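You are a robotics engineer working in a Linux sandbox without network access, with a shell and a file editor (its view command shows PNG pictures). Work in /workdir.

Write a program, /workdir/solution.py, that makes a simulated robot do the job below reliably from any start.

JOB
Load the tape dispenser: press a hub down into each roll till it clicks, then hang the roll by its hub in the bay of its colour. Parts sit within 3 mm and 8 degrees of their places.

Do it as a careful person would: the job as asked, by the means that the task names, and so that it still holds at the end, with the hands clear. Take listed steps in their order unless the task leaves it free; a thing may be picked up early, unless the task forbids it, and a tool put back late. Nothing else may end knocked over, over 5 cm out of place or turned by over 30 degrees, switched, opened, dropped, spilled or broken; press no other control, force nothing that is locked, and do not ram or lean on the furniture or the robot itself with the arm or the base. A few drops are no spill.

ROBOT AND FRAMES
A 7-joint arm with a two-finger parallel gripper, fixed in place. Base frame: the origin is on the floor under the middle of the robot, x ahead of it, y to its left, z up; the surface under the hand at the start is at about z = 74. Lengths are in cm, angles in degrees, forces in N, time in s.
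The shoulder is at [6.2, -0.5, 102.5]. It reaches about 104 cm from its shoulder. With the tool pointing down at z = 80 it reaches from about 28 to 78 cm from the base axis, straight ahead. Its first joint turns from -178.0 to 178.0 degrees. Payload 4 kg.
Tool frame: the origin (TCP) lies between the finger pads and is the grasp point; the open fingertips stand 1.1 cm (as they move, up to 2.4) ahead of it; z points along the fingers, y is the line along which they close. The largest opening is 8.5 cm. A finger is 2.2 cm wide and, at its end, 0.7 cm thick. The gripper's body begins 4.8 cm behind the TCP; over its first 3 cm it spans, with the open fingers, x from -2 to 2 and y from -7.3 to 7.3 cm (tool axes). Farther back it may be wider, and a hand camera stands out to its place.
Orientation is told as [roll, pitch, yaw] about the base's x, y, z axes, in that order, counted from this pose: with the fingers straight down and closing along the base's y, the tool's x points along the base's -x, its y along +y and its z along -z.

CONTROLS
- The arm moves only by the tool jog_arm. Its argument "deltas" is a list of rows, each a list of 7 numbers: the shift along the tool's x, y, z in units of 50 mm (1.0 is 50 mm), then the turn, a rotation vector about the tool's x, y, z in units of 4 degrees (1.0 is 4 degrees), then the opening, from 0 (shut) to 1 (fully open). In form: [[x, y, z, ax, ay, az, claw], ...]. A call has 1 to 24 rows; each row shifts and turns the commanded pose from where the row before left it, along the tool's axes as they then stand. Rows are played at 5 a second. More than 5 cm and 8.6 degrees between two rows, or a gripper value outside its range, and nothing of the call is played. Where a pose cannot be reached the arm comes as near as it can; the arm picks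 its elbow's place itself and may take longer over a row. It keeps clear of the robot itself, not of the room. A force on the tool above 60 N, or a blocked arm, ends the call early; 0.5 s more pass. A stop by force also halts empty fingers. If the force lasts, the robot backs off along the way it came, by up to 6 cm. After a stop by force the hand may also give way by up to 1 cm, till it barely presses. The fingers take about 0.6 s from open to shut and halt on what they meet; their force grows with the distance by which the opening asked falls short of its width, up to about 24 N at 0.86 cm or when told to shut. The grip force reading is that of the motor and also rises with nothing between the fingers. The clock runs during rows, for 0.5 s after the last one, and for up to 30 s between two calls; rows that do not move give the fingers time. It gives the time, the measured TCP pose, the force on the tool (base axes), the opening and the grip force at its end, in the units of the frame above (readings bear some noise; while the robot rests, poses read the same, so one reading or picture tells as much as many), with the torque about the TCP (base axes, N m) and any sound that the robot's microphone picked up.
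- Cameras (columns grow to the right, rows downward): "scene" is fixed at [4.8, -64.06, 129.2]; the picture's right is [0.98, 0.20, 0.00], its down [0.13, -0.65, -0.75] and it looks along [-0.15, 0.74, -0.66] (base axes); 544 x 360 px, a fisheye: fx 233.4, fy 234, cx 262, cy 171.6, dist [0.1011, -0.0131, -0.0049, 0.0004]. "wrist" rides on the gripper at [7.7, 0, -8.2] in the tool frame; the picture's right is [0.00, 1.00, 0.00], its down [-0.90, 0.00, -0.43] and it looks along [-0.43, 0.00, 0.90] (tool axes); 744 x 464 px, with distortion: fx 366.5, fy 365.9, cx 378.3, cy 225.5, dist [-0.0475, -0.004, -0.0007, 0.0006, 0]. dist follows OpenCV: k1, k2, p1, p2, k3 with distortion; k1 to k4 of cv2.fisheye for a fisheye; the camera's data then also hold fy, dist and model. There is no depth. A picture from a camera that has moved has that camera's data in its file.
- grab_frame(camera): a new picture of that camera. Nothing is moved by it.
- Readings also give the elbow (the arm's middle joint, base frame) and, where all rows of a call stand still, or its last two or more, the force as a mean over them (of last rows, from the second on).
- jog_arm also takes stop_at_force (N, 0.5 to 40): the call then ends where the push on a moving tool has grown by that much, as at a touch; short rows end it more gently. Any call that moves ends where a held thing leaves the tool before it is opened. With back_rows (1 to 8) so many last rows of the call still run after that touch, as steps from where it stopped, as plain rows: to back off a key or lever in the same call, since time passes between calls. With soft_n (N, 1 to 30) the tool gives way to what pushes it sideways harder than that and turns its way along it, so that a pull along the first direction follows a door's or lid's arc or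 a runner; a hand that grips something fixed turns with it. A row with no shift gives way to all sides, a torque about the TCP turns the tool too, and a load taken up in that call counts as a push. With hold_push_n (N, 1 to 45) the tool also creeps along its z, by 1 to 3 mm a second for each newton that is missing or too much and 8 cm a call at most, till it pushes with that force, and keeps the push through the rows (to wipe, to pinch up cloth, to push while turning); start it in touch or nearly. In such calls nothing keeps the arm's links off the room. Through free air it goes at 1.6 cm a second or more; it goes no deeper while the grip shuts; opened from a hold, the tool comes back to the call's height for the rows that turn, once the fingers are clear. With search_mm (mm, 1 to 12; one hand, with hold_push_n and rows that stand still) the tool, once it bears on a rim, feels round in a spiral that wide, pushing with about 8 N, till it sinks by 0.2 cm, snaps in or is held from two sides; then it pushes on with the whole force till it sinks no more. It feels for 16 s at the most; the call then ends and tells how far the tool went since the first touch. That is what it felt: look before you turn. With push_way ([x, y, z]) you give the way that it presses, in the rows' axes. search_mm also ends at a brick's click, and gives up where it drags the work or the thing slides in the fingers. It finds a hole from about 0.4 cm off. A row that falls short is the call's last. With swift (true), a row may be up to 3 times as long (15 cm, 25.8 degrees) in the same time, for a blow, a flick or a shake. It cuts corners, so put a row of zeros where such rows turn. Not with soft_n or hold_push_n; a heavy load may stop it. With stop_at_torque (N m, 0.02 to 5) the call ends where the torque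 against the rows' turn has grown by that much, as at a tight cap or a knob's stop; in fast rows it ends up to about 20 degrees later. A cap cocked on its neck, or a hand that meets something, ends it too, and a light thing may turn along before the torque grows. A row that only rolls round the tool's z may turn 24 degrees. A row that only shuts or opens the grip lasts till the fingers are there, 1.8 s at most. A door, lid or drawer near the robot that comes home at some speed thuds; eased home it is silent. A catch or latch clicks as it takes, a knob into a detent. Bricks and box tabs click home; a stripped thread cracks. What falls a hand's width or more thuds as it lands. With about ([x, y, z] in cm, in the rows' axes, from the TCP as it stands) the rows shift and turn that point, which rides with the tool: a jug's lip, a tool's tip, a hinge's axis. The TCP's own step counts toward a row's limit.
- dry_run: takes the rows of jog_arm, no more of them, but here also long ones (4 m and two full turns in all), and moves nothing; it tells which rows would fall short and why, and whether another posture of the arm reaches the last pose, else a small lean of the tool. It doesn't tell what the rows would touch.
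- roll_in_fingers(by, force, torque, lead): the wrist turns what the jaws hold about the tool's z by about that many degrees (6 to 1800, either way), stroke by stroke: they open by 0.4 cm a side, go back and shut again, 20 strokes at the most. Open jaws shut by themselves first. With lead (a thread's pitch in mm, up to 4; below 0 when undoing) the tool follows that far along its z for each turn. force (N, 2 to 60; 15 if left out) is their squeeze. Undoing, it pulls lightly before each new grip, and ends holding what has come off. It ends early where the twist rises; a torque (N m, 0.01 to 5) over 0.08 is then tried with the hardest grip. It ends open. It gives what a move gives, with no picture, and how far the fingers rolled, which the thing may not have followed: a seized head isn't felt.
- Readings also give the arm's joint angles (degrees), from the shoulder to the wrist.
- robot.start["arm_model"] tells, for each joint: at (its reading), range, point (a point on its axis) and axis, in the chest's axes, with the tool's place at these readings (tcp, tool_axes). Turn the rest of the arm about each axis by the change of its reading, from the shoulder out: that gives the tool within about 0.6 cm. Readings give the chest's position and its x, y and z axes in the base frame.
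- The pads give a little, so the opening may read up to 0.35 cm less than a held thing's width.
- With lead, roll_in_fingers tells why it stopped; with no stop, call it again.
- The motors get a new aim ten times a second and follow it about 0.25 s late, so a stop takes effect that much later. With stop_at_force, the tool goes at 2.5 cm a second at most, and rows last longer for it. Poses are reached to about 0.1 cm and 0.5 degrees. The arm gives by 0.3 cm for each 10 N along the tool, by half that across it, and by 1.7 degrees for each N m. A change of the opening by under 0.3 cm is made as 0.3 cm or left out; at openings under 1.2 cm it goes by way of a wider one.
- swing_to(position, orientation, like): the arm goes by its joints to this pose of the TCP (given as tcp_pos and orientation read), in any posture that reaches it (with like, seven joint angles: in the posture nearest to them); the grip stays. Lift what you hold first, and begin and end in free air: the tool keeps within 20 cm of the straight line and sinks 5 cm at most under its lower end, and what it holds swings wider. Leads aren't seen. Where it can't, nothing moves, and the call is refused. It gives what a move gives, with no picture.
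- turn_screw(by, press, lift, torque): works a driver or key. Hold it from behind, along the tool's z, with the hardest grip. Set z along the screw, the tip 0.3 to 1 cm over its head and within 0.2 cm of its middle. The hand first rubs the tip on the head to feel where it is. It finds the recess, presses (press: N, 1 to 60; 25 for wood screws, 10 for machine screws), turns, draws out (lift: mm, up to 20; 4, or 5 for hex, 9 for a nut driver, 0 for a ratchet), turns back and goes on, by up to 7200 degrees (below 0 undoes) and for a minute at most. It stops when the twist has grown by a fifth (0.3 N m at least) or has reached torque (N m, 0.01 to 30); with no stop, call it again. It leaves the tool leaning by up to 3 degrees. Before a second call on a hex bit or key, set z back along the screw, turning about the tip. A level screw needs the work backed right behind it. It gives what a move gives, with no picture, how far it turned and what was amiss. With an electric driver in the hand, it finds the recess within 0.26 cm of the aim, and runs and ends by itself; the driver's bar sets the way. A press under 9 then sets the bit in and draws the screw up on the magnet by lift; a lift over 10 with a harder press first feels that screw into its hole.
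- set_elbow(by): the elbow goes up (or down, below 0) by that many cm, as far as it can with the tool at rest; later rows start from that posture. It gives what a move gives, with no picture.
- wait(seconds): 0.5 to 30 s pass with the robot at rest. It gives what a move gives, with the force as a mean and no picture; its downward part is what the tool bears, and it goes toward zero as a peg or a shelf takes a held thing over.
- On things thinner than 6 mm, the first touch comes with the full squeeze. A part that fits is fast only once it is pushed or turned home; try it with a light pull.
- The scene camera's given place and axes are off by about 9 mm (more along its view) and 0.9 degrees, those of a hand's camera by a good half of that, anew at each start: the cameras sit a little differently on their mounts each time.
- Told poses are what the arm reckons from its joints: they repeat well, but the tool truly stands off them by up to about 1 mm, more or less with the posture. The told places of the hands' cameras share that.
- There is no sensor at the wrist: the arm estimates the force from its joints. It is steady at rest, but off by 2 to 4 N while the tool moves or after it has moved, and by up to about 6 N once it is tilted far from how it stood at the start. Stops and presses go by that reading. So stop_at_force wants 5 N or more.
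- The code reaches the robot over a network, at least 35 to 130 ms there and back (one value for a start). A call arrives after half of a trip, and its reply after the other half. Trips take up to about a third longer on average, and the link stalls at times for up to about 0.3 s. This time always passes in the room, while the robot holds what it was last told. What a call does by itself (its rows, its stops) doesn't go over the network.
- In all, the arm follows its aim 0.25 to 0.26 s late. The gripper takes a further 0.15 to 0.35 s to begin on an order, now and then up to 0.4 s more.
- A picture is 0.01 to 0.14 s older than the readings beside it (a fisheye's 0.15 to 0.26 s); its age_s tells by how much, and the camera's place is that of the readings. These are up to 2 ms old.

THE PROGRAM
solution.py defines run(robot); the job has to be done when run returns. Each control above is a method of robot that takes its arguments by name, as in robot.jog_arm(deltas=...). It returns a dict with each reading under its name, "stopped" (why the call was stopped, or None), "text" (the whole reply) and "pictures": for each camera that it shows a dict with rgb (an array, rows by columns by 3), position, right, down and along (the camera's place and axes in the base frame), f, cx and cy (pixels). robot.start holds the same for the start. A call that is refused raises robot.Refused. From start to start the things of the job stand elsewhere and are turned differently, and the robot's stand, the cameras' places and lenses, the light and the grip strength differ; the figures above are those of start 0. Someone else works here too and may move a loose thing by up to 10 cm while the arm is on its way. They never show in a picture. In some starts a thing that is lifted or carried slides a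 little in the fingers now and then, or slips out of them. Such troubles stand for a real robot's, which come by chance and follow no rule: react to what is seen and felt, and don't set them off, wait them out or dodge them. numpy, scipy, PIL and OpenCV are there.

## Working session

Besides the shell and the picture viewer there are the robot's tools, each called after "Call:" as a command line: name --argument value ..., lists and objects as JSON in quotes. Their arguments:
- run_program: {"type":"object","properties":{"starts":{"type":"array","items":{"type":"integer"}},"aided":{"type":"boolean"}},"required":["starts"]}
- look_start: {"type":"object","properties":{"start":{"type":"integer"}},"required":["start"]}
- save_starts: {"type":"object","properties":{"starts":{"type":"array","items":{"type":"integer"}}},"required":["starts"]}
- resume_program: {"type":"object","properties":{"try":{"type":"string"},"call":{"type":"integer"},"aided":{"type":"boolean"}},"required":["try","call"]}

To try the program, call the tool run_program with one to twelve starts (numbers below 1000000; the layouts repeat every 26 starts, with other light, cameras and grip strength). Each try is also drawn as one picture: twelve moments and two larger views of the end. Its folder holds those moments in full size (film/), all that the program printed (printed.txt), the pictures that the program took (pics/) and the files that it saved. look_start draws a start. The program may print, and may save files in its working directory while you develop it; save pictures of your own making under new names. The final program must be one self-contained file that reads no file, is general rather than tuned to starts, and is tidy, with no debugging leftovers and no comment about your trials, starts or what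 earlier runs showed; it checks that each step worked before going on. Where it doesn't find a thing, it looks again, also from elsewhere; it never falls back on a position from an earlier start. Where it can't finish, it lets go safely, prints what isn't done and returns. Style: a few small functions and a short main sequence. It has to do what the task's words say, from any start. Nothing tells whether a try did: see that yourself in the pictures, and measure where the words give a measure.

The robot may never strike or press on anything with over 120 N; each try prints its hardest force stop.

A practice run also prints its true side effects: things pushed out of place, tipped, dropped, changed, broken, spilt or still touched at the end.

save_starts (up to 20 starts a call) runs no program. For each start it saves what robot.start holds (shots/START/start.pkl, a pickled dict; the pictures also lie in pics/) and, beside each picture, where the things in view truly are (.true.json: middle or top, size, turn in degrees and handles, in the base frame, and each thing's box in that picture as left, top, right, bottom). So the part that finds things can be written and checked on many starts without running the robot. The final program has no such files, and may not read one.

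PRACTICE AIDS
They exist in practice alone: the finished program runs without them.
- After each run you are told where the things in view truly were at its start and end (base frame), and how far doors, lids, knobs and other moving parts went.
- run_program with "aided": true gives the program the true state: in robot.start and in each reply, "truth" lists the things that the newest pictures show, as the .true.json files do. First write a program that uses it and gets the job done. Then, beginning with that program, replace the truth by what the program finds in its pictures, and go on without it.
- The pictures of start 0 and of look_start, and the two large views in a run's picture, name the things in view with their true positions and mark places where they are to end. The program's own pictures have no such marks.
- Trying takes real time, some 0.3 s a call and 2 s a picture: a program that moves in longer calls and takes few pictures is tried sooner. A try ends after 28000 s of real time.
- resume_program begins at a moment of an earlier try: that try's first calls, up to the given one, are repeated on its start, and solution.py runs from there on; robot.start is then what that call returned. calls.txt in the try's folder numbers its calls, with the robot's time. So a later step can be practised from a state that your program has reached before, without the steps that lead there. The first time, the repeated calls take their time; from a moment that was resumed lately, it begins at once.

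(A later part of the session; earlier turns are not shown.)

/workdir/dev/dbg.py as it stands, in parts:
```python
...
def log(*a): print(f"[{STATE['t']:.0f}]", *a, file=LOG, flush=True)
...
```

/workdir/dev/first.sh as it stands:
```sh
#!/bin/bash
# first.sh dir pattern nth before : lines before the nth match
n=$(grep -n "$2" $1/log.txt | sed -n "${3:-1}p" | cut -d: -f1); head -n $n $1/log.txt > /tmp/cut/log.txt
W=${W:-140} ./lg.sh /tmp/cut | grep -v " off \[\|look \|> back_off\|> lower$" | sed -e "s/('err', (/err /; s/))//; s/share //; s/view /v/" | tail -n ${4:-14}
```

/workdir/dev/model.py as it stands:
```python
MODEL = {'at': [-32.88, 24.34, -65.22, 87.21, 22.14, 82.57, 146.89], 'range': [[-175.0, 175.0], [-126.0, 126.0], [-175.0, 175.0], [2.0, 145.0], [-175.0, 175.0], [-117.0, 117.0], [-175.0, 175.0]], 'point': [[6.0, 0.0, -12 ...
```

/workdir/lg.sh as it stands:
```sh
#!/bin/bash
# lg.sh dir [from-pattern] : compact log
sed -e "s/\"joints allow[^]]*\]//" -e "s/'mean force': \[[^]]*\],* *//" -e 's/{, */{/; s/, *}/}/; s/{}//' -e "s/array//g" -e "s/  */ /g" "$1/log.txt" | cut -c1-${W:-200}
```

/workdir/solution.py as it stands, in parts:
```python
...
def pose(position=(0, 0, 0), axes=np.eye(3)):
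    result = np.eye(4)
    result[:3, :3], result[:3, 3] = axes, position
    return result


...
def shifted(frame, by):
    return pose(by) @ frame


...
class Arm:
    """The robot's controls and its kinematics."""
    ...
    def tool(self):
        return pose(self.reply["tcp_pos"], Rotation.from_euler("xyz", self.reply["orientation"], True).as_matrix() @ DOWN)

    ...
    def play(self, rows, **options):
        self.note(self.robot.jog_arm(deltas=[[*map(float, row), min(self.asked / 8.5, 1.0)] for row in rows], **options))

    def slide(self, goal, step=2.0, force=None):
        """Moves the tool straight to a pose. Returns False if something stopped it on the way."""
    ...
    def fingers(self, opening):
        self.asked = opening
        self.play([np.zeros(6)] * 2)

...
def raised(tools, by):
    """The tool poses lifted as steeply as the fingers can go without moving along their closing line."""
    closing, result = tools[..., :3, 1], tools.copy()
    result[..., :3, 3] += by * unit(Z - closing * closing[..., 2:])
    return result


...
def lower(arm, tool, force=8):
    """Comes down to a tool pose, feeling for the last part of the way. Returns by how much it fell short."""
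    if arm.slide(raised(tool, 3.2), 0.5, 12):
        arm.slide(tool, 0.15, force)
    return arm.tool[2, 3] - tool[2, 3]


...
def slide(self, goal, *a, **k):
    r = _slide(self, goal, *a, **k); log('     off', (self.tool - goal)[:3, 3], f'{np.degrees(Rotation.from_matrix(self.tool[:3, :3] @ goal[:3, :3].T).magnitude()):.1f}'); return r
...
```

View /tmp/o.jpg

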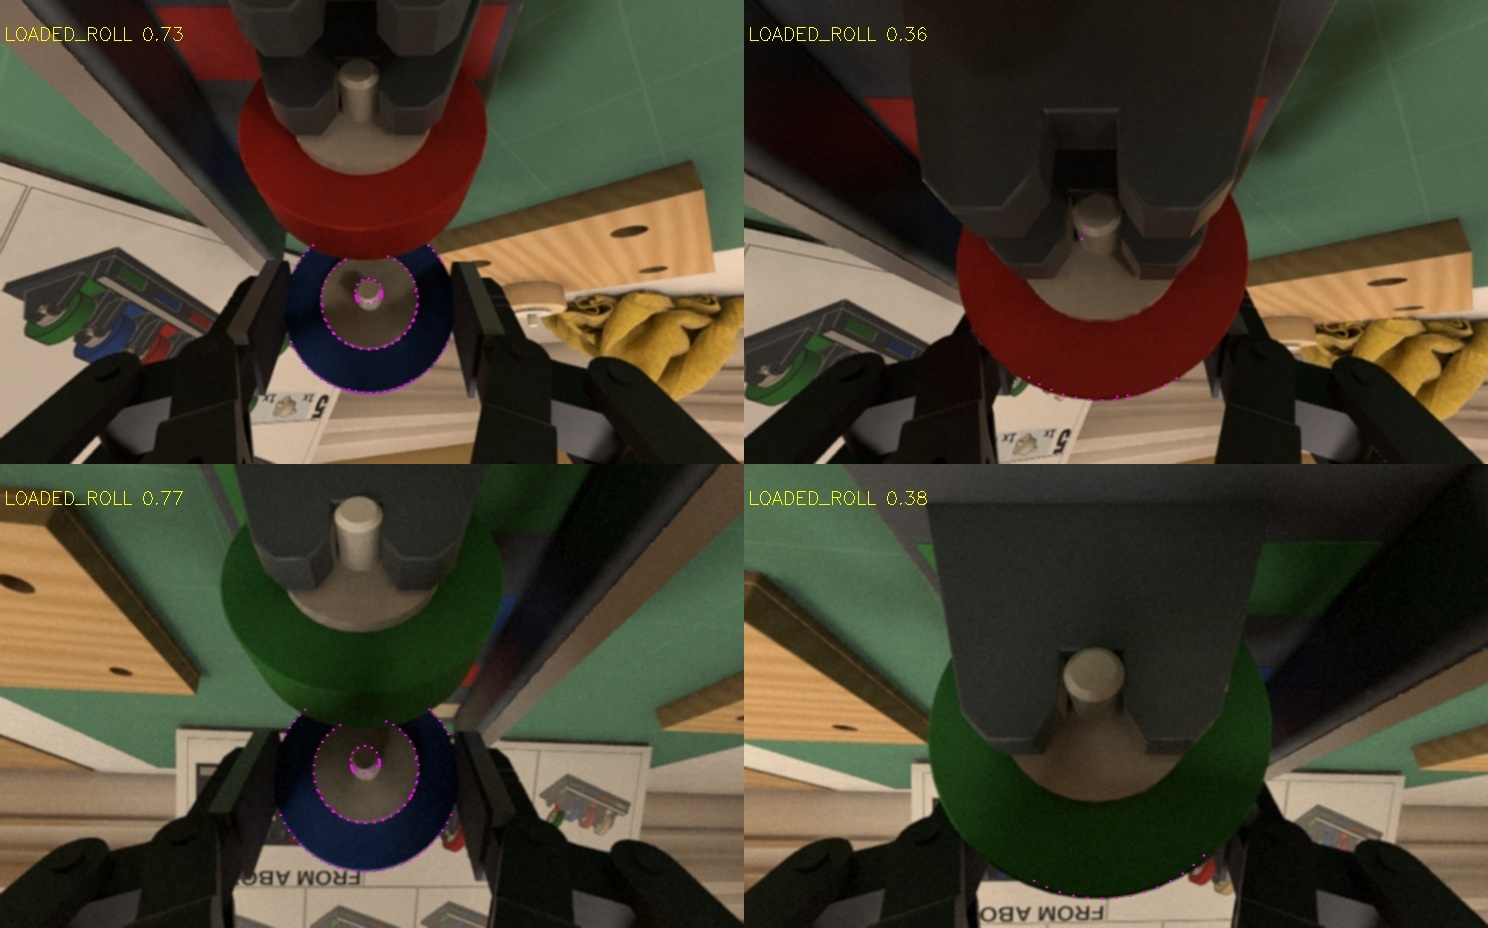

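```bash
cd /workdir; W=190 dev/first.sh runs/014_start133 "could not be set" 1 36; echo; W=190 dev/first.sh runs/014_start132 "could not be set" 1 34
```

```text
[593] #231 jog 2 [55.09, 25.34, 82.43] F [-0.6, 1.0, -1.9] w 6.99 
[602] fit LOADED_ROLL v56 0.90 [55.57 25.59 77.16] [-0. -0. 1.] moved [-0.13 -0.11 0. ] 0.0 err [-0.03, -0.01, 0.06]
[604] #235 jog 8 12 [56.03, 25.22, 82.02] F [0.5, 0.9, -1.2] w 6.99 
[609] #236 jog 22 8 [56.0, 25.21, 78.88] F [-0.1, 1.4, -0.6] w 6.99 
[609] < lower 0.05
[610] #237 jog 2 [56.02, 25.2, 78.93] F [0.6, 1.5, 0.3] w 5.57 
[613] #238 jog 9 [56.0, 25.18, 85.95] F [1.6, 0.9, -3.1] w 5.57 
[613] > deliver
[625] fit LOADED_ROLL v57 0.74 [65.15 -0.42 85.92] [-0. -1. 0.] moved [0.06 0.08 0.14] 0.0 err [ 0.05, -0.02, 0.02]
[625] fit DISPENSER v57 0.66 [63.47 7.75 74.64] [-0. -0. 1.] moved [ 0.1 0.11 -0. ] 0.0 err [ 0.07, 0.15, -2.46]
[625] > lower_held 0
[628] #243 jog 9 12 [65.14, -2.14, 82.22] F [1.0, 1.0, -0.3] w 5.57 
[628] fit LOADED_ROLL v58 0.86 [65.16 -0.42 81.73] [-0.01 -1. 0. ] moved [-0.05 -0.03 -0.01] 0.0 err [ 0.06, -0.02, 0.03]
[632] #245 jog 20 8 [65.19, -2.02, 80.41] F [0.6, 0.4, 1.7] w 5.57 {'stopped': 'stopped in row 17: the force on the tool changed by as much '}
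[632] fit LOADED_ROLL v59 0.70 [65.24 -0.32 79.97] [-0. -1. -0.] moved [ 0.03 -0.01 0.04] 0.0 err [ 0.04, -0.02, 0.07]
[632] < lower_held 0
[634] #247 jog 7 [65.1, -1.96, 87.41] F [1.4, 0.0, -2.1] w 5.57 
[636] fit LOADED_ROLL v60 0.74 [65.09 -0.46 85.76] [-0. -1. 0.] moved [-0.03 -0. 0.01] 0.0 err [ 0.09, -0.06, 0.06]
[636] fit DISPENSER v60 0.63 [63.48 7.77 74.64] [-0. -0. 1.] moved [ 0.01 0.02 -0. ] 0.0 err [ 0.08, 0.17, -2.46]
[636] > lower_held 0
[638] #250 jog 9 12 [65.23, -2.04, 82.23] F [1.9, 0.4, -0.1] w 5.57 
[638] fit LOADED_ROLL v61 0.74 [65.33 -0.36 81.75] [-0.01 -1. 0. ] moved [ 0.06 -0.02 -0.03] 0.0 err [ 0.03, -0.06, 0.05]
[642] #252 jog 20 8 [65.16, -2.01, 80.43] F [1.5, 0.6, 2.1] w 5.57 {'stopped': 'stopped in row 17: the force on the tool changed by as much '}
[642] fit LOADED_ROLL v62 0.68 [65.23 -0.25 79.97] [-0. -1. -0.01] moved [-0.03 0.09 0.01] 0.0 err [0.03, 0.05, 0.07]
[642] < lower_held 0
[645] #254 jog 7 [65.33, -1.94, 87.4] F [2.0, 1.4, -1.9] w 5.57 
[646] fit LOADED_ROLL v63 0.73 [65.14 -0.54 85.8 ] [-0.01 -1. -0. ] moved [-0. -0.04 0.03] 0.0 err [ 0.04, -0.04, 0. ]
[646] fit DISPENSER v63 0.65 [63.49 7.8 74.64] [-0. -0. 1.] moved [0.01 0.03 0. ] 0.0 err [ 0.09, 0.2 , -2.46]
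[646] > lower_held 0
[649] #257 jog 9 12 [65.11, -2.01, 82.21] F [0.9, 0.6, -1.9] w 5.57 
[649] fit LOADED_ROLL v64 0.75 [65.18 -0.31 81.7 ] [-0. -1. 0.] moved [ 0.01 -0.01 -0.04] 0.0 err [ 0.08, -0.01, 0. ]
[653] #259 jog 20 8 [65.14, -2.0, 80.44] F [0.8, 0.6, 0.6] w 5.57 {'stopped': 'stopped in row 17: the force on the tool changed by as much '}
[653] fit LOADED_ROLL v65 0.72 [65.22 -0.3 79.94] [-0.01 -1. -0. ] moved [0.01 0.01 0. ] 0.0 err [0.12, 0. , 0.04]
[653] < lower_held 0
[655] #261 jog 7 [65.09, -1.97, 87.4] F [1.3, 1.4, -2.5] w 5.57 
[655] SETBACK the part could not be set down

[504] #192 jog 8 12 [56.22, 26.33, 81.91] F [-0.3, 0.2, 2.5] w 6.96 
[509] #193 jog 22 8 [56.27, 26.34, 78.74] F [0.2, 0.9, 0.8] w 6.96 
[509] < lower 0.02
[511] #194 jog 2 [56.26, 26.36, 78.87] F [-0.6, 1.0, 0.3] w 5.56 
[513] #195 jog 9 [56.19, 26.37, 85.83] F [0.1, 2.0, -1.0] w 5.56 
[513] > deliver
[523] fit LOADED_ROLL v47 0.79 [54.31 12.08 85.73] [-1. 0.1 -0. ] moved [ 0.13 -0.04 -0.06] 0.0 err [ 0.01, -0.02, 0.13]
[523] fit DISPENSER v47 0.68 [62.46 13.03 74.61] [-0. 0. 1.] moved [ 0.06 -0.12 0. ] 0.0 err [ 0.06, -0.07, -2.49]
[523] > lower_held 0
[525] #200 jog 8 12 [52.56, 12.21, 82.63] F [-0.1, 0.4, -1.0] w 5.52 
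[525] fit LOADED_ROLL v48 0.80 [54.26 12.01 81.84] [-1. 0.1 0. ] moved [ 0.02 -0.01 0.02] 0.0 err [-0.04, -0.09, 0.04]
[530] #202 jog 21 8 [52.59, 12.23, 80.83] F [-0.1, 1.3, 2.0] w 5.52 {'stopped': 'stopped in row 18: the force on the tool changed by as much '}
[530] fit LOADED_ROLL v49 0.81 [54.31 12.05 80.07] [-1. 0.1 -0.01] moved [0.01 0.02 0.01] 0.0 err [ 0.01, -0.05, 0.07]
[530] < lower_held 0
[532] #204 jog 7 [52.63, 12.25, 87.79] F [-0.5, 1.1, -1.7] w 5.52 
[534] fit LOADED_ROLL v50 0.77 [54.11 12.12 85.78] [-1. 0.1 0. ] moved [-0.01 -0. 0.02] 0.0 err [ 0.01, -0.08, 0.08]
[534] fit DISPENSER v50 0.64 [62.55 13.04 74.61] [-0. 0. 1.] moved [0.09 0.01 0. ] 0.0 err [ 0.15, -0.06, -2.49]
[534] > lower_held 0
[536] #207 jog 9 12 [52.61, 12.24, 82.58] F [0.7, 2.2, -0.2] w 5.52 
[536] fit LOADED_ROLL v51 0.81 [54.29 12.08 81.82] [-1. 0.1 -0. ] moved [-0.02 0.02 -0. ] 0.0 err [-0.01, -0.02, 0.12]
[541] #209 jog 20 8 [52.66, 12.21, 80.83] F [0.0, 2.5, 0.8] w 5.52 {'stopped': 'stopped in row 16: the force on the tool changed by as much '}
[541] fit LOADED_ROLL v52 0.82 [54.38 12.04 80.06] [-1. 0.1 -0.01] moved [ 0.03 -0.01 -0.02] 0.0 err [-0.02, -0.06, 0.06]
[541] < lower_held 0
[543] #211 jog 8 [52.74, 12.21, 87.77] F [0.7, 1.8, -1.3] w 5.52 
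[546] fit LOADED_ROLL v53 0.75 [54.31 13.4 85.69] [-1. 0.1 -0. ] moved [ 0.01 -0.03 -0. ] 0.0 err [ 0.01, -0. , 0.09]
[546] fit DISPENSER v53 0.65 [62.47 13.04 74.62] [-0. 0. 1.] moved [-0.08 0.01 0.01] 0.0 err [ 0.07, -0.06, -2.48]
[546] > lower_held 0
[548] #214 jog 9 12 [52.56, 12.38, 82.57] F [-0.9, 1.9, -0.7] w 5.52 
[548] fit LOADED_ROLL v54 0.71 [54.24 12.07 81.76] [-1. 0.1 -0. ] moved [-0.04 0.02 -0.05] 0.0 err [-0.06, -0.03, 0.06]
[553] #216 jog 20 8 [52.61, 12.38, 80.83] F [-1.3, 1.5, 0.8] w 5.52 {'stopped': 'stopped in row 17: the force on the tool changed by as much '}
[553] fit LOADED_ROLL v55 0.75 [54.3 12.05 80.06] [-1. 0.1 -0.01] moved [ 0. -0.02 0.04] 0.0 err [-0. , -0.05, 0.06]
[553] < lower_held 0
[555] #218 jog 8 [52.57, 12.34, 87.74] F [0.0, 0.7, -0.4] w 5.52 
[555] SETBACK the part could not be set down
```

```bash
cd /workdir; sed -n 52,64p runs/014_start131/calls.txt | cut -c1-150; sed -n 74,79p runs/014_start131/calls.txt | cut -c1-150; grep -n "#5[3-7] \|#7[6-8] " runs/014_start131/log.txt | cut -c1-140; cat dev/t.py | head -40; cat dev/q1.py
```

```text
52 137.7 s jog_arm
53 139.4 s jog_arm
54 144.2 s swing_to
55 146.4 s swing_to
56 146.4 s grab_frame
57 148.8 s jog_arm
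58 153.8 s jog_arm
59 159.0 s jog_arm
60 159.8 s jog_arm
61 165.0 s jog_arm
62 167.3 s jog_arm
63 167.4 s grab_frame
64 169.8 s jog_arm
74 201.7 s jog_arm
75 206.8 s jog_arm
76 209.2 s jog_arm
77 209.3 s grab_frame
78 211.6 s jog_arm
79 216.8 s jog_arm
70:[139]   #53 jog 2  [71.0, 32.81, 87.6] F [-4.6, 0.2, -1.1] w 1.65 
71:[146] look 17 #56 [26. 64. -2. 30.  1. 76.  3.]
77:[149]   #57 jog 8 12 [72.78, 33.85, 84.17] F [-0.8, -0.7, 0.6] w 1.65 
123:[209]   #76 jog 9  [72.69, 33.79, 87.96] F [-0.9, -0.7, 0.0] w 1.65 
125:[209] look 20 #77 [26. 65. -2. 29.  1. 76.  3.]
131:[212]   #78 jog 8 12 [73.19, 33.84, 84.1] F [-0.7, -0.3, 0.3] w 1.65 
import pickle, glob, time, sys
exec(''.join(open(f).read() for f in sorted(glob.glob('/workdir/src/*.py'))))
np.set_printoptions(suppress=True, linewidth=200, precision=3)
def load(f, mount):
    d = pickle.load(open(f, 'rb'))
    tool = pose(d['tcp'], Rotation.from_euler('xyz', d['ori'], degrees=True).as_matrix() @ DOWN)
    v = View(d, Thing(finger_shape(round(d.get('width', 8.5), 1)), tool), mount); v.truth = d.get('truth'); return v
def visible_edges(t, v, others):
    p, q = t.edges(v.eye); s = visible(p, t, v, others); return p[s], q[s]
def draw(v, things, others=(), k=1, mask=True, gamma=1):
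    im = (255 * (v.image.clip(0, 255) / 255) ** gamma).astype(np.uint8)[..., ::-1].copy()
    if mask: im[(v.free - cv2.erode(v.free, np.ones((3, 3), np.uint8))) > 0] = (255, 255, 0)
    im = cv2.resize(im, None, fx=k, fy=k, interpolation=cv2.INTER_CUBIC)
    for t in things:
        for p in v.project(visible_edges(t, v, others)[0]):
            cv2.circle(im, tuple(np.round(((p + .5) * k - .5) * 16).astype(int)), 10, (255, 0, 255), -1, cv2.LINE_AA, 4)
    return im
def crop(v, t, im, k, r=70):
    c = (v.project(t.centre) * k).astype(int); r = int(r * k)
    return cv2.copyMakeBorder(im, r + 999, r + 999, r + 999, r + 999, 0)[c[1] + 999:c[1] + 999 + 2 * r, c[0] + 999:c[0] + 999 + 2 * r]
def tile(ims, cols):
    ims = list(ims) + [0 * ims[0]] * (-len(ims) % cols)
    return np.vstack([np.hstack(ims[i:i + cols]) for i in range(0, len(ims), cols)])
def loadv(f, mount=None):
    d = pickle.load(open(f, 'rb')); d['rgb'] = cv2.imdecode(d['rgb'], 1)
    tool = pose(d['tcp'], Rotation.from_euler('xyz', d['ori'], degrees=True).as_matrix() @ DOWN)
    v = View(d, Thing(finger_shape(round(d.get('width', 8.5), 1)), tool), d['mount'] if mount is None else mount); v.truth = d.get('truth'); return v
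exec(open('dev/t.py').read())
np.set_printoptions(legacy='1.25')
SH={'roll block':ROLL_BLOCK,'mat':MAT,'leaflet':LEAFLET,'hub block':HUB_BLOCK,'dispenser':DISPENSER}
class R: pass
def mk(d):
    r=R(); r.start=pickle.load(open(f"shots/{int(d.split('start')[1])%26}/start.pkl",'rb')); arm=Arm(r); sc=Scene(arm)
    f,ro,h=pickle.load(open(f'{d}/scene.pk','rb'))
    sc.fixtures={k:Thing(SH[k],v) for k,v in f.items()}; sc.rolls={k:Thing(ROLL,v) for k,v in ro.items()}; sc.hubs=[Thing(HUB,v) for v in h]; sc.bays=dict(zip(TINTS,BAYS))
    return arm,sc
def gam(g): return int(round(np.degrees(np.arctan2(g[0,2],-g[2,2]))))
if __name__=='__main__':
  for d in sorted(glob.glob('runs/00[78]_start*')):
    arm,sc=mk(d); t0=time.time(); G=BY_FLANGE.grips
    places={}
    for k,roll in sc.rolls.items():
        places[k]=Choice(arm,sc.relief(roll),[shifted(roll.frame,1.0*Z)],G,BY_FLANGE.points)
    print(d[-3:],'place',round(time.time()-t0,1),{k:''.join('+' if m>1 else 'o' if m>-1 else '-' if m>-9 else '.' for m in c.merit[::2]) for k,c in places.items()})
    for h in sc.hubs[:4]:
        c=Choice(arm,sc.relief(h),[h.frame],G,BY_FLANGE.points)
        print('    ',h.centre.round()[:2],h.axis.round(1),''.join('+' if m>1 else 'o' if m>-1 else '-' if m>-9 else '.' for m in c.merit.reshape(-1,2).max(1)),[(gam(G[(c.merit+p.merit).argmax()]),round((c.merit+p.merit).max(),1)) for k,p in places.items() if np.isfinite((c.merit+p.merit).max())])
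```

```bash
cd /workdir; cat > dev/x2.py <<'E'

def run(robot):
    st = dict(robot.start); st['arm_model'] = MODEL
    class R:
        start = st; Refused = robot.Refused
        def __getattr__(self, n): return getattr(robot, n)
    arm = Arm(R()); arm.asked = 1.6
    def state(tag):
        r = arm.reply; t = robot.grab_frame(camera='wrist')['truth']
        near = [(u['name'][:9], u['centre'], u['tilt']) for u in t if 'centre' in u and norm(np.subtract(u['centre'][:2], (72.4, 33.4))) < 1.5]
        print(tag, r['time'], r['tcp_pos'], 'F', r['force'], 'w', r['gripper_width'], r.get('heard'), r['stopped'], near)
    axes = arm.tool[:3, :3]; print(axes.round(2))
    lower(arm, pose((73.10, 33.83, 80.97), axes), 6); state('touch')
    arm.slide(shifted(arm.ordered, 0.2 * Z), 0.3)
    arm.fingers(0); state('grip')
    arm.slide(shifted(arm.ordered, np.array([-0.47 + 0.25, -0.05, 0])), 0.1); state('moved')
    arm.play([np.zeros(6)] * 4, hold_push_n=28, search_mm=4, push_way=(-Z @ axes).tolist()); state('search'); print(arm.reply['text'][:900])
    arm.ordered = arm.tool
    arm.fingers(1.6); state('open')
    arm.slide(raised(arm.tool, 7), 1); state('up')
E
cat src/*.py dev/model.py dev/x2.py > solution.py
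```

```text
(no output)
```

Call:
resume_program --try "014_start131" --call 77 --aided true

```text
start 131: the program ran to its end; ended at 234 s after 14 calls; force stops 0; side effects: none; picture: runs/015_start131/film.png
truly, at the start (base frame, cm): tape dispenser middle [68.3, 0.6, 77.1], turned -172.0 degrees; cream tape roll middle [72.2, 33.3, 77.1], turned -91.0 degrees; red tape roll middle [63.0, 33.5, 77.1], turned -91.0 degrees; blue tape roll middle [72.0, 24.1, 77.1], turned -91.0 degrees; green tape roll middle [62.8, 24.3, 77.1], turned -91.0 degrees; tape hub middle [57.3, -14.4, 75.9], turned -55.0 degrees; tape hub middle [59.8, -31.1, 75.3], turned -126.0 degrees; tape hub middle [70.1, -12.5, 77.2], turned -91.0 degrees; tape hub middle [76.2, -29.2, 75.3], turned -47.0 degrees; roll block middle [67.5, 28.8, 75.4], turned -91.0 degrees
truly, at the end (base frame, cm): tape dispenser middle [68.3, 0.6, 77.1], turned -172.0 degrees; cream tape roll middle [72.1, 33.4, 77.1], turned -93.0 degrees; red tape roll middle [63.0, 33.5, 77.1], turned -91.0 degrees; blue tape roll middle [72.0, 24.1, 77.1], turned -91.0 degrees; green tape roll middle [62.8, 24.3, 77.1], turned -91.0 degrees; tape hub middle [72.1, 33.4, 77.1], turned -161.0 degrees; tape hub middle [59.8, -31.1, 75.3], turned -126.0 degrees; tape hub middle [70.1, -12.5, 77.2], turned -91.0 degrees; tape hub middle [76.2, -29.2, 75.3], turned -47.0 degrees; roll block middle [67.5, 28.8, 75.4], turned -91.0 degrees; yellow t-shirt middle [75.3, 58.0, 77.5], its own corners (two of the hem, then the upper outer ends) [[67.2, 58.5, 74.2], [74.8, 60.3, 74.1], [76.9, 48.2, 74.1], [69.2, 65.3, 74.3]], the middle of its top edge [84.4, 52.8, 74.2], 17% lying open;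 green craft board middle [75.1, 6.2, 74.3], turned -91.0 degrees; dispenser leaflet middle [92.7, 5.8, 87.9], turned -91.0 degrees
[[ 0.85  0.5   0.15]
 [ 0.49 -0.87  0.08]
 [ 0.17  0.   -0.98]]
touch 216.5 [73.13, 33.78, 81.21] F [-1.1, -1.0, 4.0] w 1.65 None None [('cream tap', [72.6, 33.4, 77.1], 0), ('tape hub', [72.6, 33.4, 77.4], 1)]
grip 218.7 [73.02, 33.82, 81.26] F [0.2, -1.5, 0.3] w 0.81 None None [('cream tap', [72.6, 33.5, 77.1], 0), ('tape hub', [72.6, 33.5, 77.4], 1)]
moved 220.1 [72.86, 33.74, 81.27] F [0.1, -0.3, 0.9] w 0.81 None None [('cream tap', [72.4, 33.4, 77.1], 0), ('tape hub', [72.4, 33.4, 77.4], 1)]
search 229.9 [72.56, 33.84, 80.92] F [-0.4, -1.5, 3.4] w 0.81 snap stopped in row 4: it sank and bears again, or is held from two sides; the commanded pose is now the measured one [('cream tap', [72.1, 33.4, 77.2], 0), ('tape hub', [72.1, 33.4, 77.2], 0)]
time: 229.9
tcp_pos: [72.56, 33.84, 80.92]
orientation: [0.5, 9.4, -149.5]
force: [-0.4, -1.5, 3.4]
mean force: [-0.93, -1.04, 8.78]
moment: [0.09, 0.22, 0.23]
gripper_width: 0.81
grasp_force: 34.3
joint angles: [26.4, 67.8, -1.6, 34.9, 1.5, 67.8, 3.1]
elbow: [41.11, 16.79, 118.38]
joints allow a turn about the tool's z of: [190.0, -180.0]
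the tool went since the first touch: [-0.29, 0.07, -0.34]
chest position: [-0.01, 0.02, 102.47]
chest axes: [[1.0, 0.0, 0.0001], [0.0, 1.0, 0.0], [-0.0001, 0.0, 1.0]]
heard: snap
stopped in row 4: it sank and bears again, or is held from two sides; the commanded pose is now the measured one
open 231.3 [72.64, 33.86, 80.93] F [0.6, -0.9, 3.5] w 1.57 None None [('cream tap', [72.1, 33.5, 77.1], 0), ('tape hub', [72.1, 33.5, 77.1], 0)]
up 233.7 [72.65, 33.94, 87.84] F [-1.5, -1.3, 0.3] w 1.57 None None [('cream tap', [72.1, 33.4, 77.1], 0), ('tape hub', [72.1, 33.4, 77.1], 0)]
```

```bash
cd /workdir; W=190 dev/first.sh runs/014_start134 "not in the fingers" 1 10; echo; W=190 dev/first.sh runs/014_start136 "could not be set" 1 42 | head -22; echo ...;  W=190 dev/first.sh runs/014_start136 "not in the fingers" 1 10; echo;  W=190 dev/first.sh runs/014_start137 "did not close" 1 14
```

```text
[586] fit LOADED_ROLL v59 0.51 [74.49 11.63 85.76] [-0.02 -1. -0. ] moved [ 0.03 0.44 -0.02] 0.0 err [-0.01, 0.03, -0.04]
[586] fit DISPENSER v59 0.56 [72.52 2.96 74.64] [-0. -0. 1.] moved [-0.02 -0.17 0. ] 0.0 err [-0.08, -0.04, -2.46]
[586] > lower_held 0
[589] #240 jog 9 12 [74.4, 8.99, 82.53] F [2.5, -0.3, -2.6] w 5.6 
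[589] fit LOADED_ROLL v60 0.81 [74.42 11.04 81.78] [-0.03 -1. -0.01] moved [-0.01 0.04 0.02] 0.0 err [ 0.02, 0.04, -0.02]
[592] #242 jog 21 8 [74.52, 8.95, 81.77] F [2.0, 1.0, -0.3] w 5.6 {'stopped': 'stopped in row 12: the force on the tool changed by as much '}
[592] fit LOADED_ROLL v61 0.76 [74.53 11. 80.96] [-0.03 -1. -0. ] moved [-0.01 -0. -0.06] 0.0 err [ 0.03, 0. , -0.04]
[592] < lower_held 0
[595] #244 jog 8 [74.46, 8.94, 86.79] F [1.8, 0.5, -1.0] w 4.53 {'stopped': 'stopped in row 6: the held thing left the tool; the commande'}
[595] SETBACK the thing is not in the fingers

[472] < hang 1
[472] > hang blue
[472] > transfer
[472] move w5.6 merit 3.2 lean 50 [67.46 14.37 78.77]
[472] > take
[474] #188 jog 2 [68.76, 10.97, 86.37] F [-0.3, 1.7, 0.2] w 6.98 
[481] fit LOADED_ROLL v47 0.85 [72.55 30.9 77.15] [-0. 0. 1.] moved [ 0.04 -0.06 0. ] 0.0 err [0.05, 0. , 0.05]
[484] #193 jog 8 12 [72.61, 30.17, 81.87] F [-1.1, 0.2, 0.5] w 6.98 
[489] #194 jog 22 8 [72.68, 30.13, 78.74] F [-0.4, 1.9, 0.4] w 6.98 
[489] < lower 0.03
[490] #195 jog 2 [72.69, 30.11, 78.77] F [-1.1, 1.2, 0.4] w 5.51 
[492] #196 jog 9 [72.64, 30.15, 85.87] F [-1.0, 2.1, -0.3] w 5.51 
[492] > deliver
[500] fit LOADED_ROLL v48 0.81 [67.43 14.32 85.69] [-0.36 0.93 -0. ] moved [-0.03 -0.06 -0.03] 0.0 err [ 0.03, 0.02, -0.01]
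[500] fit DISPENSER v48 0.62 [70.11 12.49 74.62] [0. 0. 1.] moved [-0.02 -0.03 -0. ] 0.0 err [ 0.01, -0.01, -2.48]
[500] > lower_held 0
[502] #201 jog 8 12 [66.81, 15.87, 82.51] F [1.0, 1.3, -1.3] w 5.51 
[502] fit LOADED_ROLL v49 0.80 [67.39 14.33 81.76] [-0.37 0.93 -0. ] moved [0.02 0.01 0.01] 0.0 err [-0.01, -0.07, -0.04]
[507] #203 jog 21 8 [66.9, 15.91, 80.64] F [1.2, 2.6, -0.9] w 5.51 {'stopped': 'stopped in row 18: the force on the tool changed by as much '}
[507] fit LOADED_ROLL v50 0.61 [67.52 14.33 79.87] [-0.37 0.93 -0. ] moved [ 0.04 -0.04 -0.03] 0.0 err [ 0.02, 0.03, -0.03]
[507] < lower_held 0
[509] #205 jog 8 [66.87, 15.8, 87.61] F [0.2, 0.3, 0.6] w 5.51 
...
[530] #217 jog 20 8 [66.95, 15.92, 79.59] F [-0.7, 1.4, 0.0] w 5.51 
[530] fit LOADED_ROLL v56 0.00 [67.54 14.35 78.84] [-0.37 0.93 0. ] moved [0. 0. 0.] 0.0 err [ 0.04, -0.05, -0.06]
[530] fit LOADED_ROLL v56 0.41 [67.44 15.68 80.23] [-0.31 0.26 -0.91] moved [-0.06 1.24 2.31] 53.7 err [-0.06, 1.28, 1.33]
[530] < lower_held 0
[533] #219 jog 7 [66.85, 15.94, 86.51] F [-0.5, 1.1, -0.6] w 5.51 
[533] SETBACK the part could not be set down
[535] #220 jog 8 [66.92, 15.98, 93.47] F [0.5, 0.0, -1.1] w 5.51 
[535] > survey
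[554] #231 swi 0 [64.31, -17.63, 102.84] F [-0.6, 0.5, -0.4] w 4.54 {'stopped': 'the held thing left the tool; the commanded pose is now the ', 'heard': 'thud'}
[554] SETBACK the thing is not in the fingers

[518] fit HUB v50 0.56 [ 65.33 -18.32 76.37] [-0.99 -0.02 0.11] moved [-0.12 0.06 -0.01] 164.3 err [ 0.03, -0.02, 0.07]
[518] move w3.1 merit 0.1 lean -100 [59.49 -3.45 75.98]
[518] move w2.6 merit 4.3 lean -80 [59.49 -3.45 75.98]
[518] move w0.8 merit 2.7 lean 90 [59.49 -3.45 75.98]
[518] move w4.5 merit -1.4 lean 180 [59.49 -3.45 75.98]
[518] > take
[532] #202 jog 2 [64.82, -9.94, 85.83] F [0.2, -3.6, 2.9] w 3.61 
[535] fit HUB v51 0.46 [ 65.45 -18.32 76.37] [-0.99 -0.02 0.11] moved [ 0.12 -0.01 -0. ] 0.0 err [ 0.15, -0.02, 0.07]
[538] #205 jog 8 12 [66.43, -18.55, 81.41] F [0.0, -1.4, 2.8] w 3.61 
[543] #206 jog 22 8 [66.43, -18.43, 78.1] F [-0.6, -0.6, 2.4] w 3.61 
[543] < lower -0.15
[544] #207 jog 2 [66.43, -18.43, 78.1] F [-0.5, -0.8, 2.5] w 3.08 
[545] #208 jog 2 [66.43, -18.43, 78.1] F [-0.5, -0.7, 2.5] w 3.63 
[545] SETBACK the fingers did not close on the part
```

```bash
cd /workdir; W=190 dev/first.sh runs/014_start131 "could not be set" 1 40 | head -20; echo; W=190 dev/first.sh runs/014_start131 "could not be set" 2 42 | head -22; echo ...;  W=190 dev/first.sh runs/014_start136 "could not be set" 2 42 | head -20
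```

```text
[518] > hang green
[518] > transfer
[518] move w5.6 merit 3.9 lean -40 [60.53 -2.15 78.74]
[518] > take
[520] #195 jog 2 [62.15, 24.19, 88.05] F [0.5, 0.7, 0.6] w 7.08 
[524] fit LOADED_ROLL v48 0.80 [62.79 24.45 77.17] [-0. -0. 1.] moved [-0.02 0.07 -0. ] 0.0 err [-0.11, 0.15, 0.07]
[527] #198 jog 8 12 [62.65, 25.05, 82.0] F [0.2, -1.2, 1.2] w 7.08 
[532] #199 jog 22 8 [62.66, 25.01, 78.9] F [-0.3, -2.1, 1.2] w 7.08 
[532] < lower 0.06
[533] #200 jog 2 [62.67, 25.01, 78.91] F [0.1, -2.0, 1.5] w 5.48 
[536] #201 jog 9 [62.69, 25.06, 85.98] F [-0.2, -0.5, 0.1] w 5.48 
[536] > deliver
[545] fit LOADED_ROLL v49 0.87 [60.58 -2.11 85.72] [-0.99 -0.13 0. ] moved [0.07 0.05 0.02] 0.0 err [-0.02, 0.09, 0.12]
[545] fit DISPENSER v49 0.70 [68.44 0.73 74.6 ] [-0. 0. 1.] moved [ 0.13 -0.02 0. ] 0.0 err [ 0.14, 0.03, -2.5 ]
[545] > lower_held 0
[548] #206 jog 9 12 [58.92, -2.48, 82.35] F [-3.4, -0.6, 0.8] w 5.48 
[548] fit LOADED_ROLL v50 0.86 [60.63 -2.18 81.73] [-0.99 -0.14 -0. ] moved [-0.01 0.02 -0.02] 0.0 err [-0.07, 0.12, 0.03]
[552] #208 jog 20 8 [59.07, -2.42, 80.64] F [-4.3, -0.5, 2.9] w 5.48 {'stopped': 'stopped in row 17: the force on the tool changed by as much '}
[552] fit LOADED_ROLL v51 0.86 [60.78 -2.15 80.02] [-0.99 -0.14 -0.01] moved [-0. -0.02 -0.01] 0.0 err [-0.02, 0.05, 0.02]
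[552] < lower_held 0

[1236] #494 jog 9 [72.15, 33.39, 87.98] F [-1.8, -1.0, -0.5] w 1.59 
[1236] < press_home 1
[1236] > hang cream
[1236] > transfer
[1236] move w5.6 merit 3.3 lean 60 [76.6 0.08 78.75]
[1236] > take
[1238] #495 jog 2 [72.17, 33.41, 87.98] F [-1.6, -1.0, -0.3] w 7.05 
[1244] fit LOADED_ROLL v146 0.82 [72.13 33.46 77.18] [-0. -0. 1.] moved [-0.13 -0. -0. ] 0.0 err [-0.07, 0.06, 0.08]
[1246] #499 jog 8 12 [71.45, 33.07, 81.7] F [-4.7, 0.2, -0.5] w 7.05 
[1251] #500 jog 22 8 [71.35, 33.01, 78.48] F [-2.9, 0.3, -0.1] w 7.05 
[1251] < lower -0.09
[1252] #501 jog 2 [71.34, 33.02, 78.47] F [-3.0, 0.4, -0.3] w 5.48 
[1255] #502 jog 9 [71.29, 33.02, 85.44] F [-4.1, 0.2, -1.3] w 5.48 
[1255] > deliver
[1265] fit LOADED_ROLL v147 0.84 [76.53 0.03 85.64] [-0.99 -0.15 0. ] moved [-0.1 -0.05 -0.07] 0.0 err [-0.07, 0.03, 0.04]
[1265] fit DISPENSER v147 0.63 [68.36 0.64 74.59] [-0. 0. 1.] moved [ 0.03 -0.11 -0. ] 0.0 err [ 0.06, -0.06, -2.51]
[1265] > lower_held 0
[1267] #508 jog 8 12 [75.36, -0.22, 82.67] F [-3.0, -1.5, 0.3] w 5.48 
[1267] fit LOADED_ROLL v148 0.80 [76.6 -0.08 81.77] [-0.99 -0.14 -0. ] moved [-0.04 -0.01 0.01] 0.0 err [-0.1 , 0.02, 0.07]
[1272] #510 jog 21 8 [75.36, -0.2, 79.81] F [-2.4, -1.1, 0.6] w 5.48 
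[1272] fit LOADED_ROLL v149 0.73 [77.42 0.08 78.84] [-0.99 -0.14 -0.01] moved [ 0.8 0.14 -0.07] 0.0 err [ 0.72, 0.08, -0.06]
[1272] < lower_held 0
...
[573] survey {'roll block': ([67.9, 35.5], 0.91), 'mat': ([76.0, 13.0], 0.94), 'leaflet': ([84.2, 13.2], 0.82), 'hub block': ([68.1, -9.0], 0.87), 'dispenser': ([70.2, 12.5], 0.7)}
[573] survey {'cream': ([72.5, 40.2, 77.1], 0, 0.88, True), 'red': ([69.5, 9.4, 78.8], 90, 0.81, True), 'blue': ([54.8, -32.5, 76.3], 28, 0.87, True), 'green': ([65.6, 19.4, 78.8], 90, 0.81,
[573] survey []
[573] > hang blue
[573] > transfer
[590] #245 jog 2 [60.44, -21.7, 102.91] F [-0.2, 1.6, -0.1] w 8.53 
[596] fit LOADED_ROLL v70 0.89 [ 54.86 -32.53 76.17] [-0.4 0.26 0.88] moved [-0.13 -0.02 -0.1 ] 5.9 err [0.06, 0.07, 0.07]
[596] move w5.6 merit 1.7 lean 50 [67.49 14.39 78.77]
[596] move w5.6 merit -1.4 lean 50 [63.34 30.91 77.25]
[596] > take
[601] #252 jog 2 [56.44, -24.16, 85.73] F [1.2, 1.0, 0.3] w 6.98 
[608] fit LOADED_ROLL v71 0.85 [ 54.82 -32.48 76.17] [-0.41 0.25 0.88] moved [-0.04 0.05 0. ] 0.7 err [0.02, 0.12, 0.07]
[610] #257 jog 8 12 [52.96, -31.66, 80.28] F [0.2, 0.7, 1.4] w 6.98 
[615] #258 jog 22 8 [54.07, -31.28, 77.2] F [-0.3, 1.0, 0.5] w 6.98 
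[615] < lower -0.12
[617] #259 jog 2 [54.08, -31.28, 77.2] F [-0.2, 0.9, 0.8] w 5.54 
[619] #260 jog 9 [54.1, -31.3, 84.21] F [-0.3, 0.7, 0.1] w 5.54 
[619] > deliver
[630] fit LOADED_ROLL v72 0.74 [67.41 14.45 85.52] [-0.36 0.93 0. ] moved [-0.05 0.06 -0.25] 0.0 err [-0.09, 0.05, 0.02]
[630] fit DISPENSER v72 0.61 [70.09 12.52 74.61] [0. 0. 1.] moved [-0.06 -0.02 -0. ] 0.0 err [-0.01, 0.02, -2.49]
```

```bash
cd /workdir; cat > dev/s1.py <<'E'
import re,glob,sys,pickle,numpy as np
num=lambda s:np.array([float(x) for x in re.findall(r'-?\d+\.?\d*',s)])
A=[]
for d in sorted(glob.glob('runs/01[24]_start*')):
    L=open(d+'/log.txt').read().split('\n'); surv=None; roll=None; first=False
    for l in L:
        if '> take' in l: first=True
        m=re.match(r'.*fit (\w+) view (\d+) share (\S+) (\[.*?\]) (\[.*?\]) moved (\[.*?\]).*err\', array\((\[.*?\])',l)
        if not m: continue
        n,v,sh,c,ax,mv,err=m.groups(); c,ax,mv,err=map(num,(c,ax,mv,err))
        if n=='DISPENSER' and surv is None: surv=err
        elif n=='LOADED_ROLL': roll=(ax,err,c)
        elif n=='DISPENSER' and first and roll is not None:
            first=False; a=roll[0]; a=a*np.sign(a@np.r_[roll[2][:2],0])
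            A.append((surv@(a*[1,1,0]),err@(a*[1,1,0]),roll[1]@a)); print(d[-3:],v,sh,np.round(A[-1],2))
A=np.array(A); print('mean',A.mean(0).round(3),'std',A.std(0).round(3))
for k,x in (('survey-roll',A[:,0]-A[:,2]),('confirm-roll',A[:,1]-A[:,2]),('avg-roll',(A[:,0]+A[:,1])/2-A[:,2])): print(k,x.mean().round(3),np.sqrt((x**2).mean()).round(3))
E
python dev/s1.py | tail -50
```

```text
105 206 0.66 [ 0.03  0.09 -0.08]
105 222 0.66 [0.03 0.08 0.01]
105 230 0.62 [ 0.03  0.08 -0.  ]
121 64 0.50 [ 0.   -0.02 -0.1 ]
121 126 0.67 [ 0.   -0.02  0.  ]
121 141 0.65 [ 0.    0.06 -0.06]
121 146 0.65 [ 0.   -0.02  0.02]
128 103 0.66 [0.02 0.09 0.04]
128 115 0.66 [0.02 0.04 0.05]
128 129 0.53 [0.02 0.02 0.04]
128 134 0.71 [0.02 0.09 0.01]
130 73 0.69 [-0.06 -0.03 -0.08]
130 81 0.63 [-0.06  0.06 -0.04]
131 49 0.70 [ 0.03  0.14 -0.01]
131 68 0.70 [ 0.03  0.06 -0.09]
131 73 0.68 [ 0.03  0.04 -0.02]
131 78 0.67 [ 0.03  0.04 -0.02]
131 147 0.63 [ 0.03  0.05 -0.06]
131 166 0.60 [ 0.03 -0.03 -0.03]
131 185 0.64 [ 0.03  0.01 -0.04]
132 47 0.68 [-0.01  0.07  0.01]
132 66 0.63 [-0.01  0.03  0.05]
132 71 0.54 [-0.01 -0.08  0.  ]
132 76 0.62 [-0.01  0.01 -0.03]
132 81 0.50 [-0.01  0.03  0.02]
133 57 0.66 [-0.04 -0.15  0.02]
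133 79 0.76 [0.04 0.12 0.04]
133 98 0.58 [ 0.04  0.05 -0.05]
133 103 0.60 [ 0.04  0.05 -0.04]
133 111 0.57 [0.04 0.04 0.01]
134 44 0.56 [ 0.01 -0.08 -0.02]
134 49 0.67 [-0.01  0.16 -0.  ]
134 54 0.69 [-0.01  0.13  0.05]
134 59 0.56 [-0.01 -0.04  0.03]
135 47 0.50 [ 0.01 -0.   -0.03]
135 52 0.59 [ 0.01  0.02 -0.05]
135 57 0.61 [ 0.01  0.04 -0.09]
136 38 0.64 [-0.04  0.01 -0.12]
136 43 0.61 [-0.04 -0.01 -0.08]
136 48 0.62 [-0.04  0.01 -0.01]
136 72 0.61 [-0.04 -0.02 -0.08]
136 89 0.66 [-0.04 -0.01 -0.02]
136 94 0.63 [-0.04  0.01  0.02]
137 74 0.67 [ 0.03  0.12 -0.04]
137 79 0.52 [0.03 0.04 0.03]
137 87 0.66 [0.03 0.09 0.03]
mean [ 0.005  0.034 -0.019] std [0.027 0.06  0.045]
survey-roll 0.024 0.055
confirm-roll 0.052 0.088
avg-roll 0.038 0.067
```

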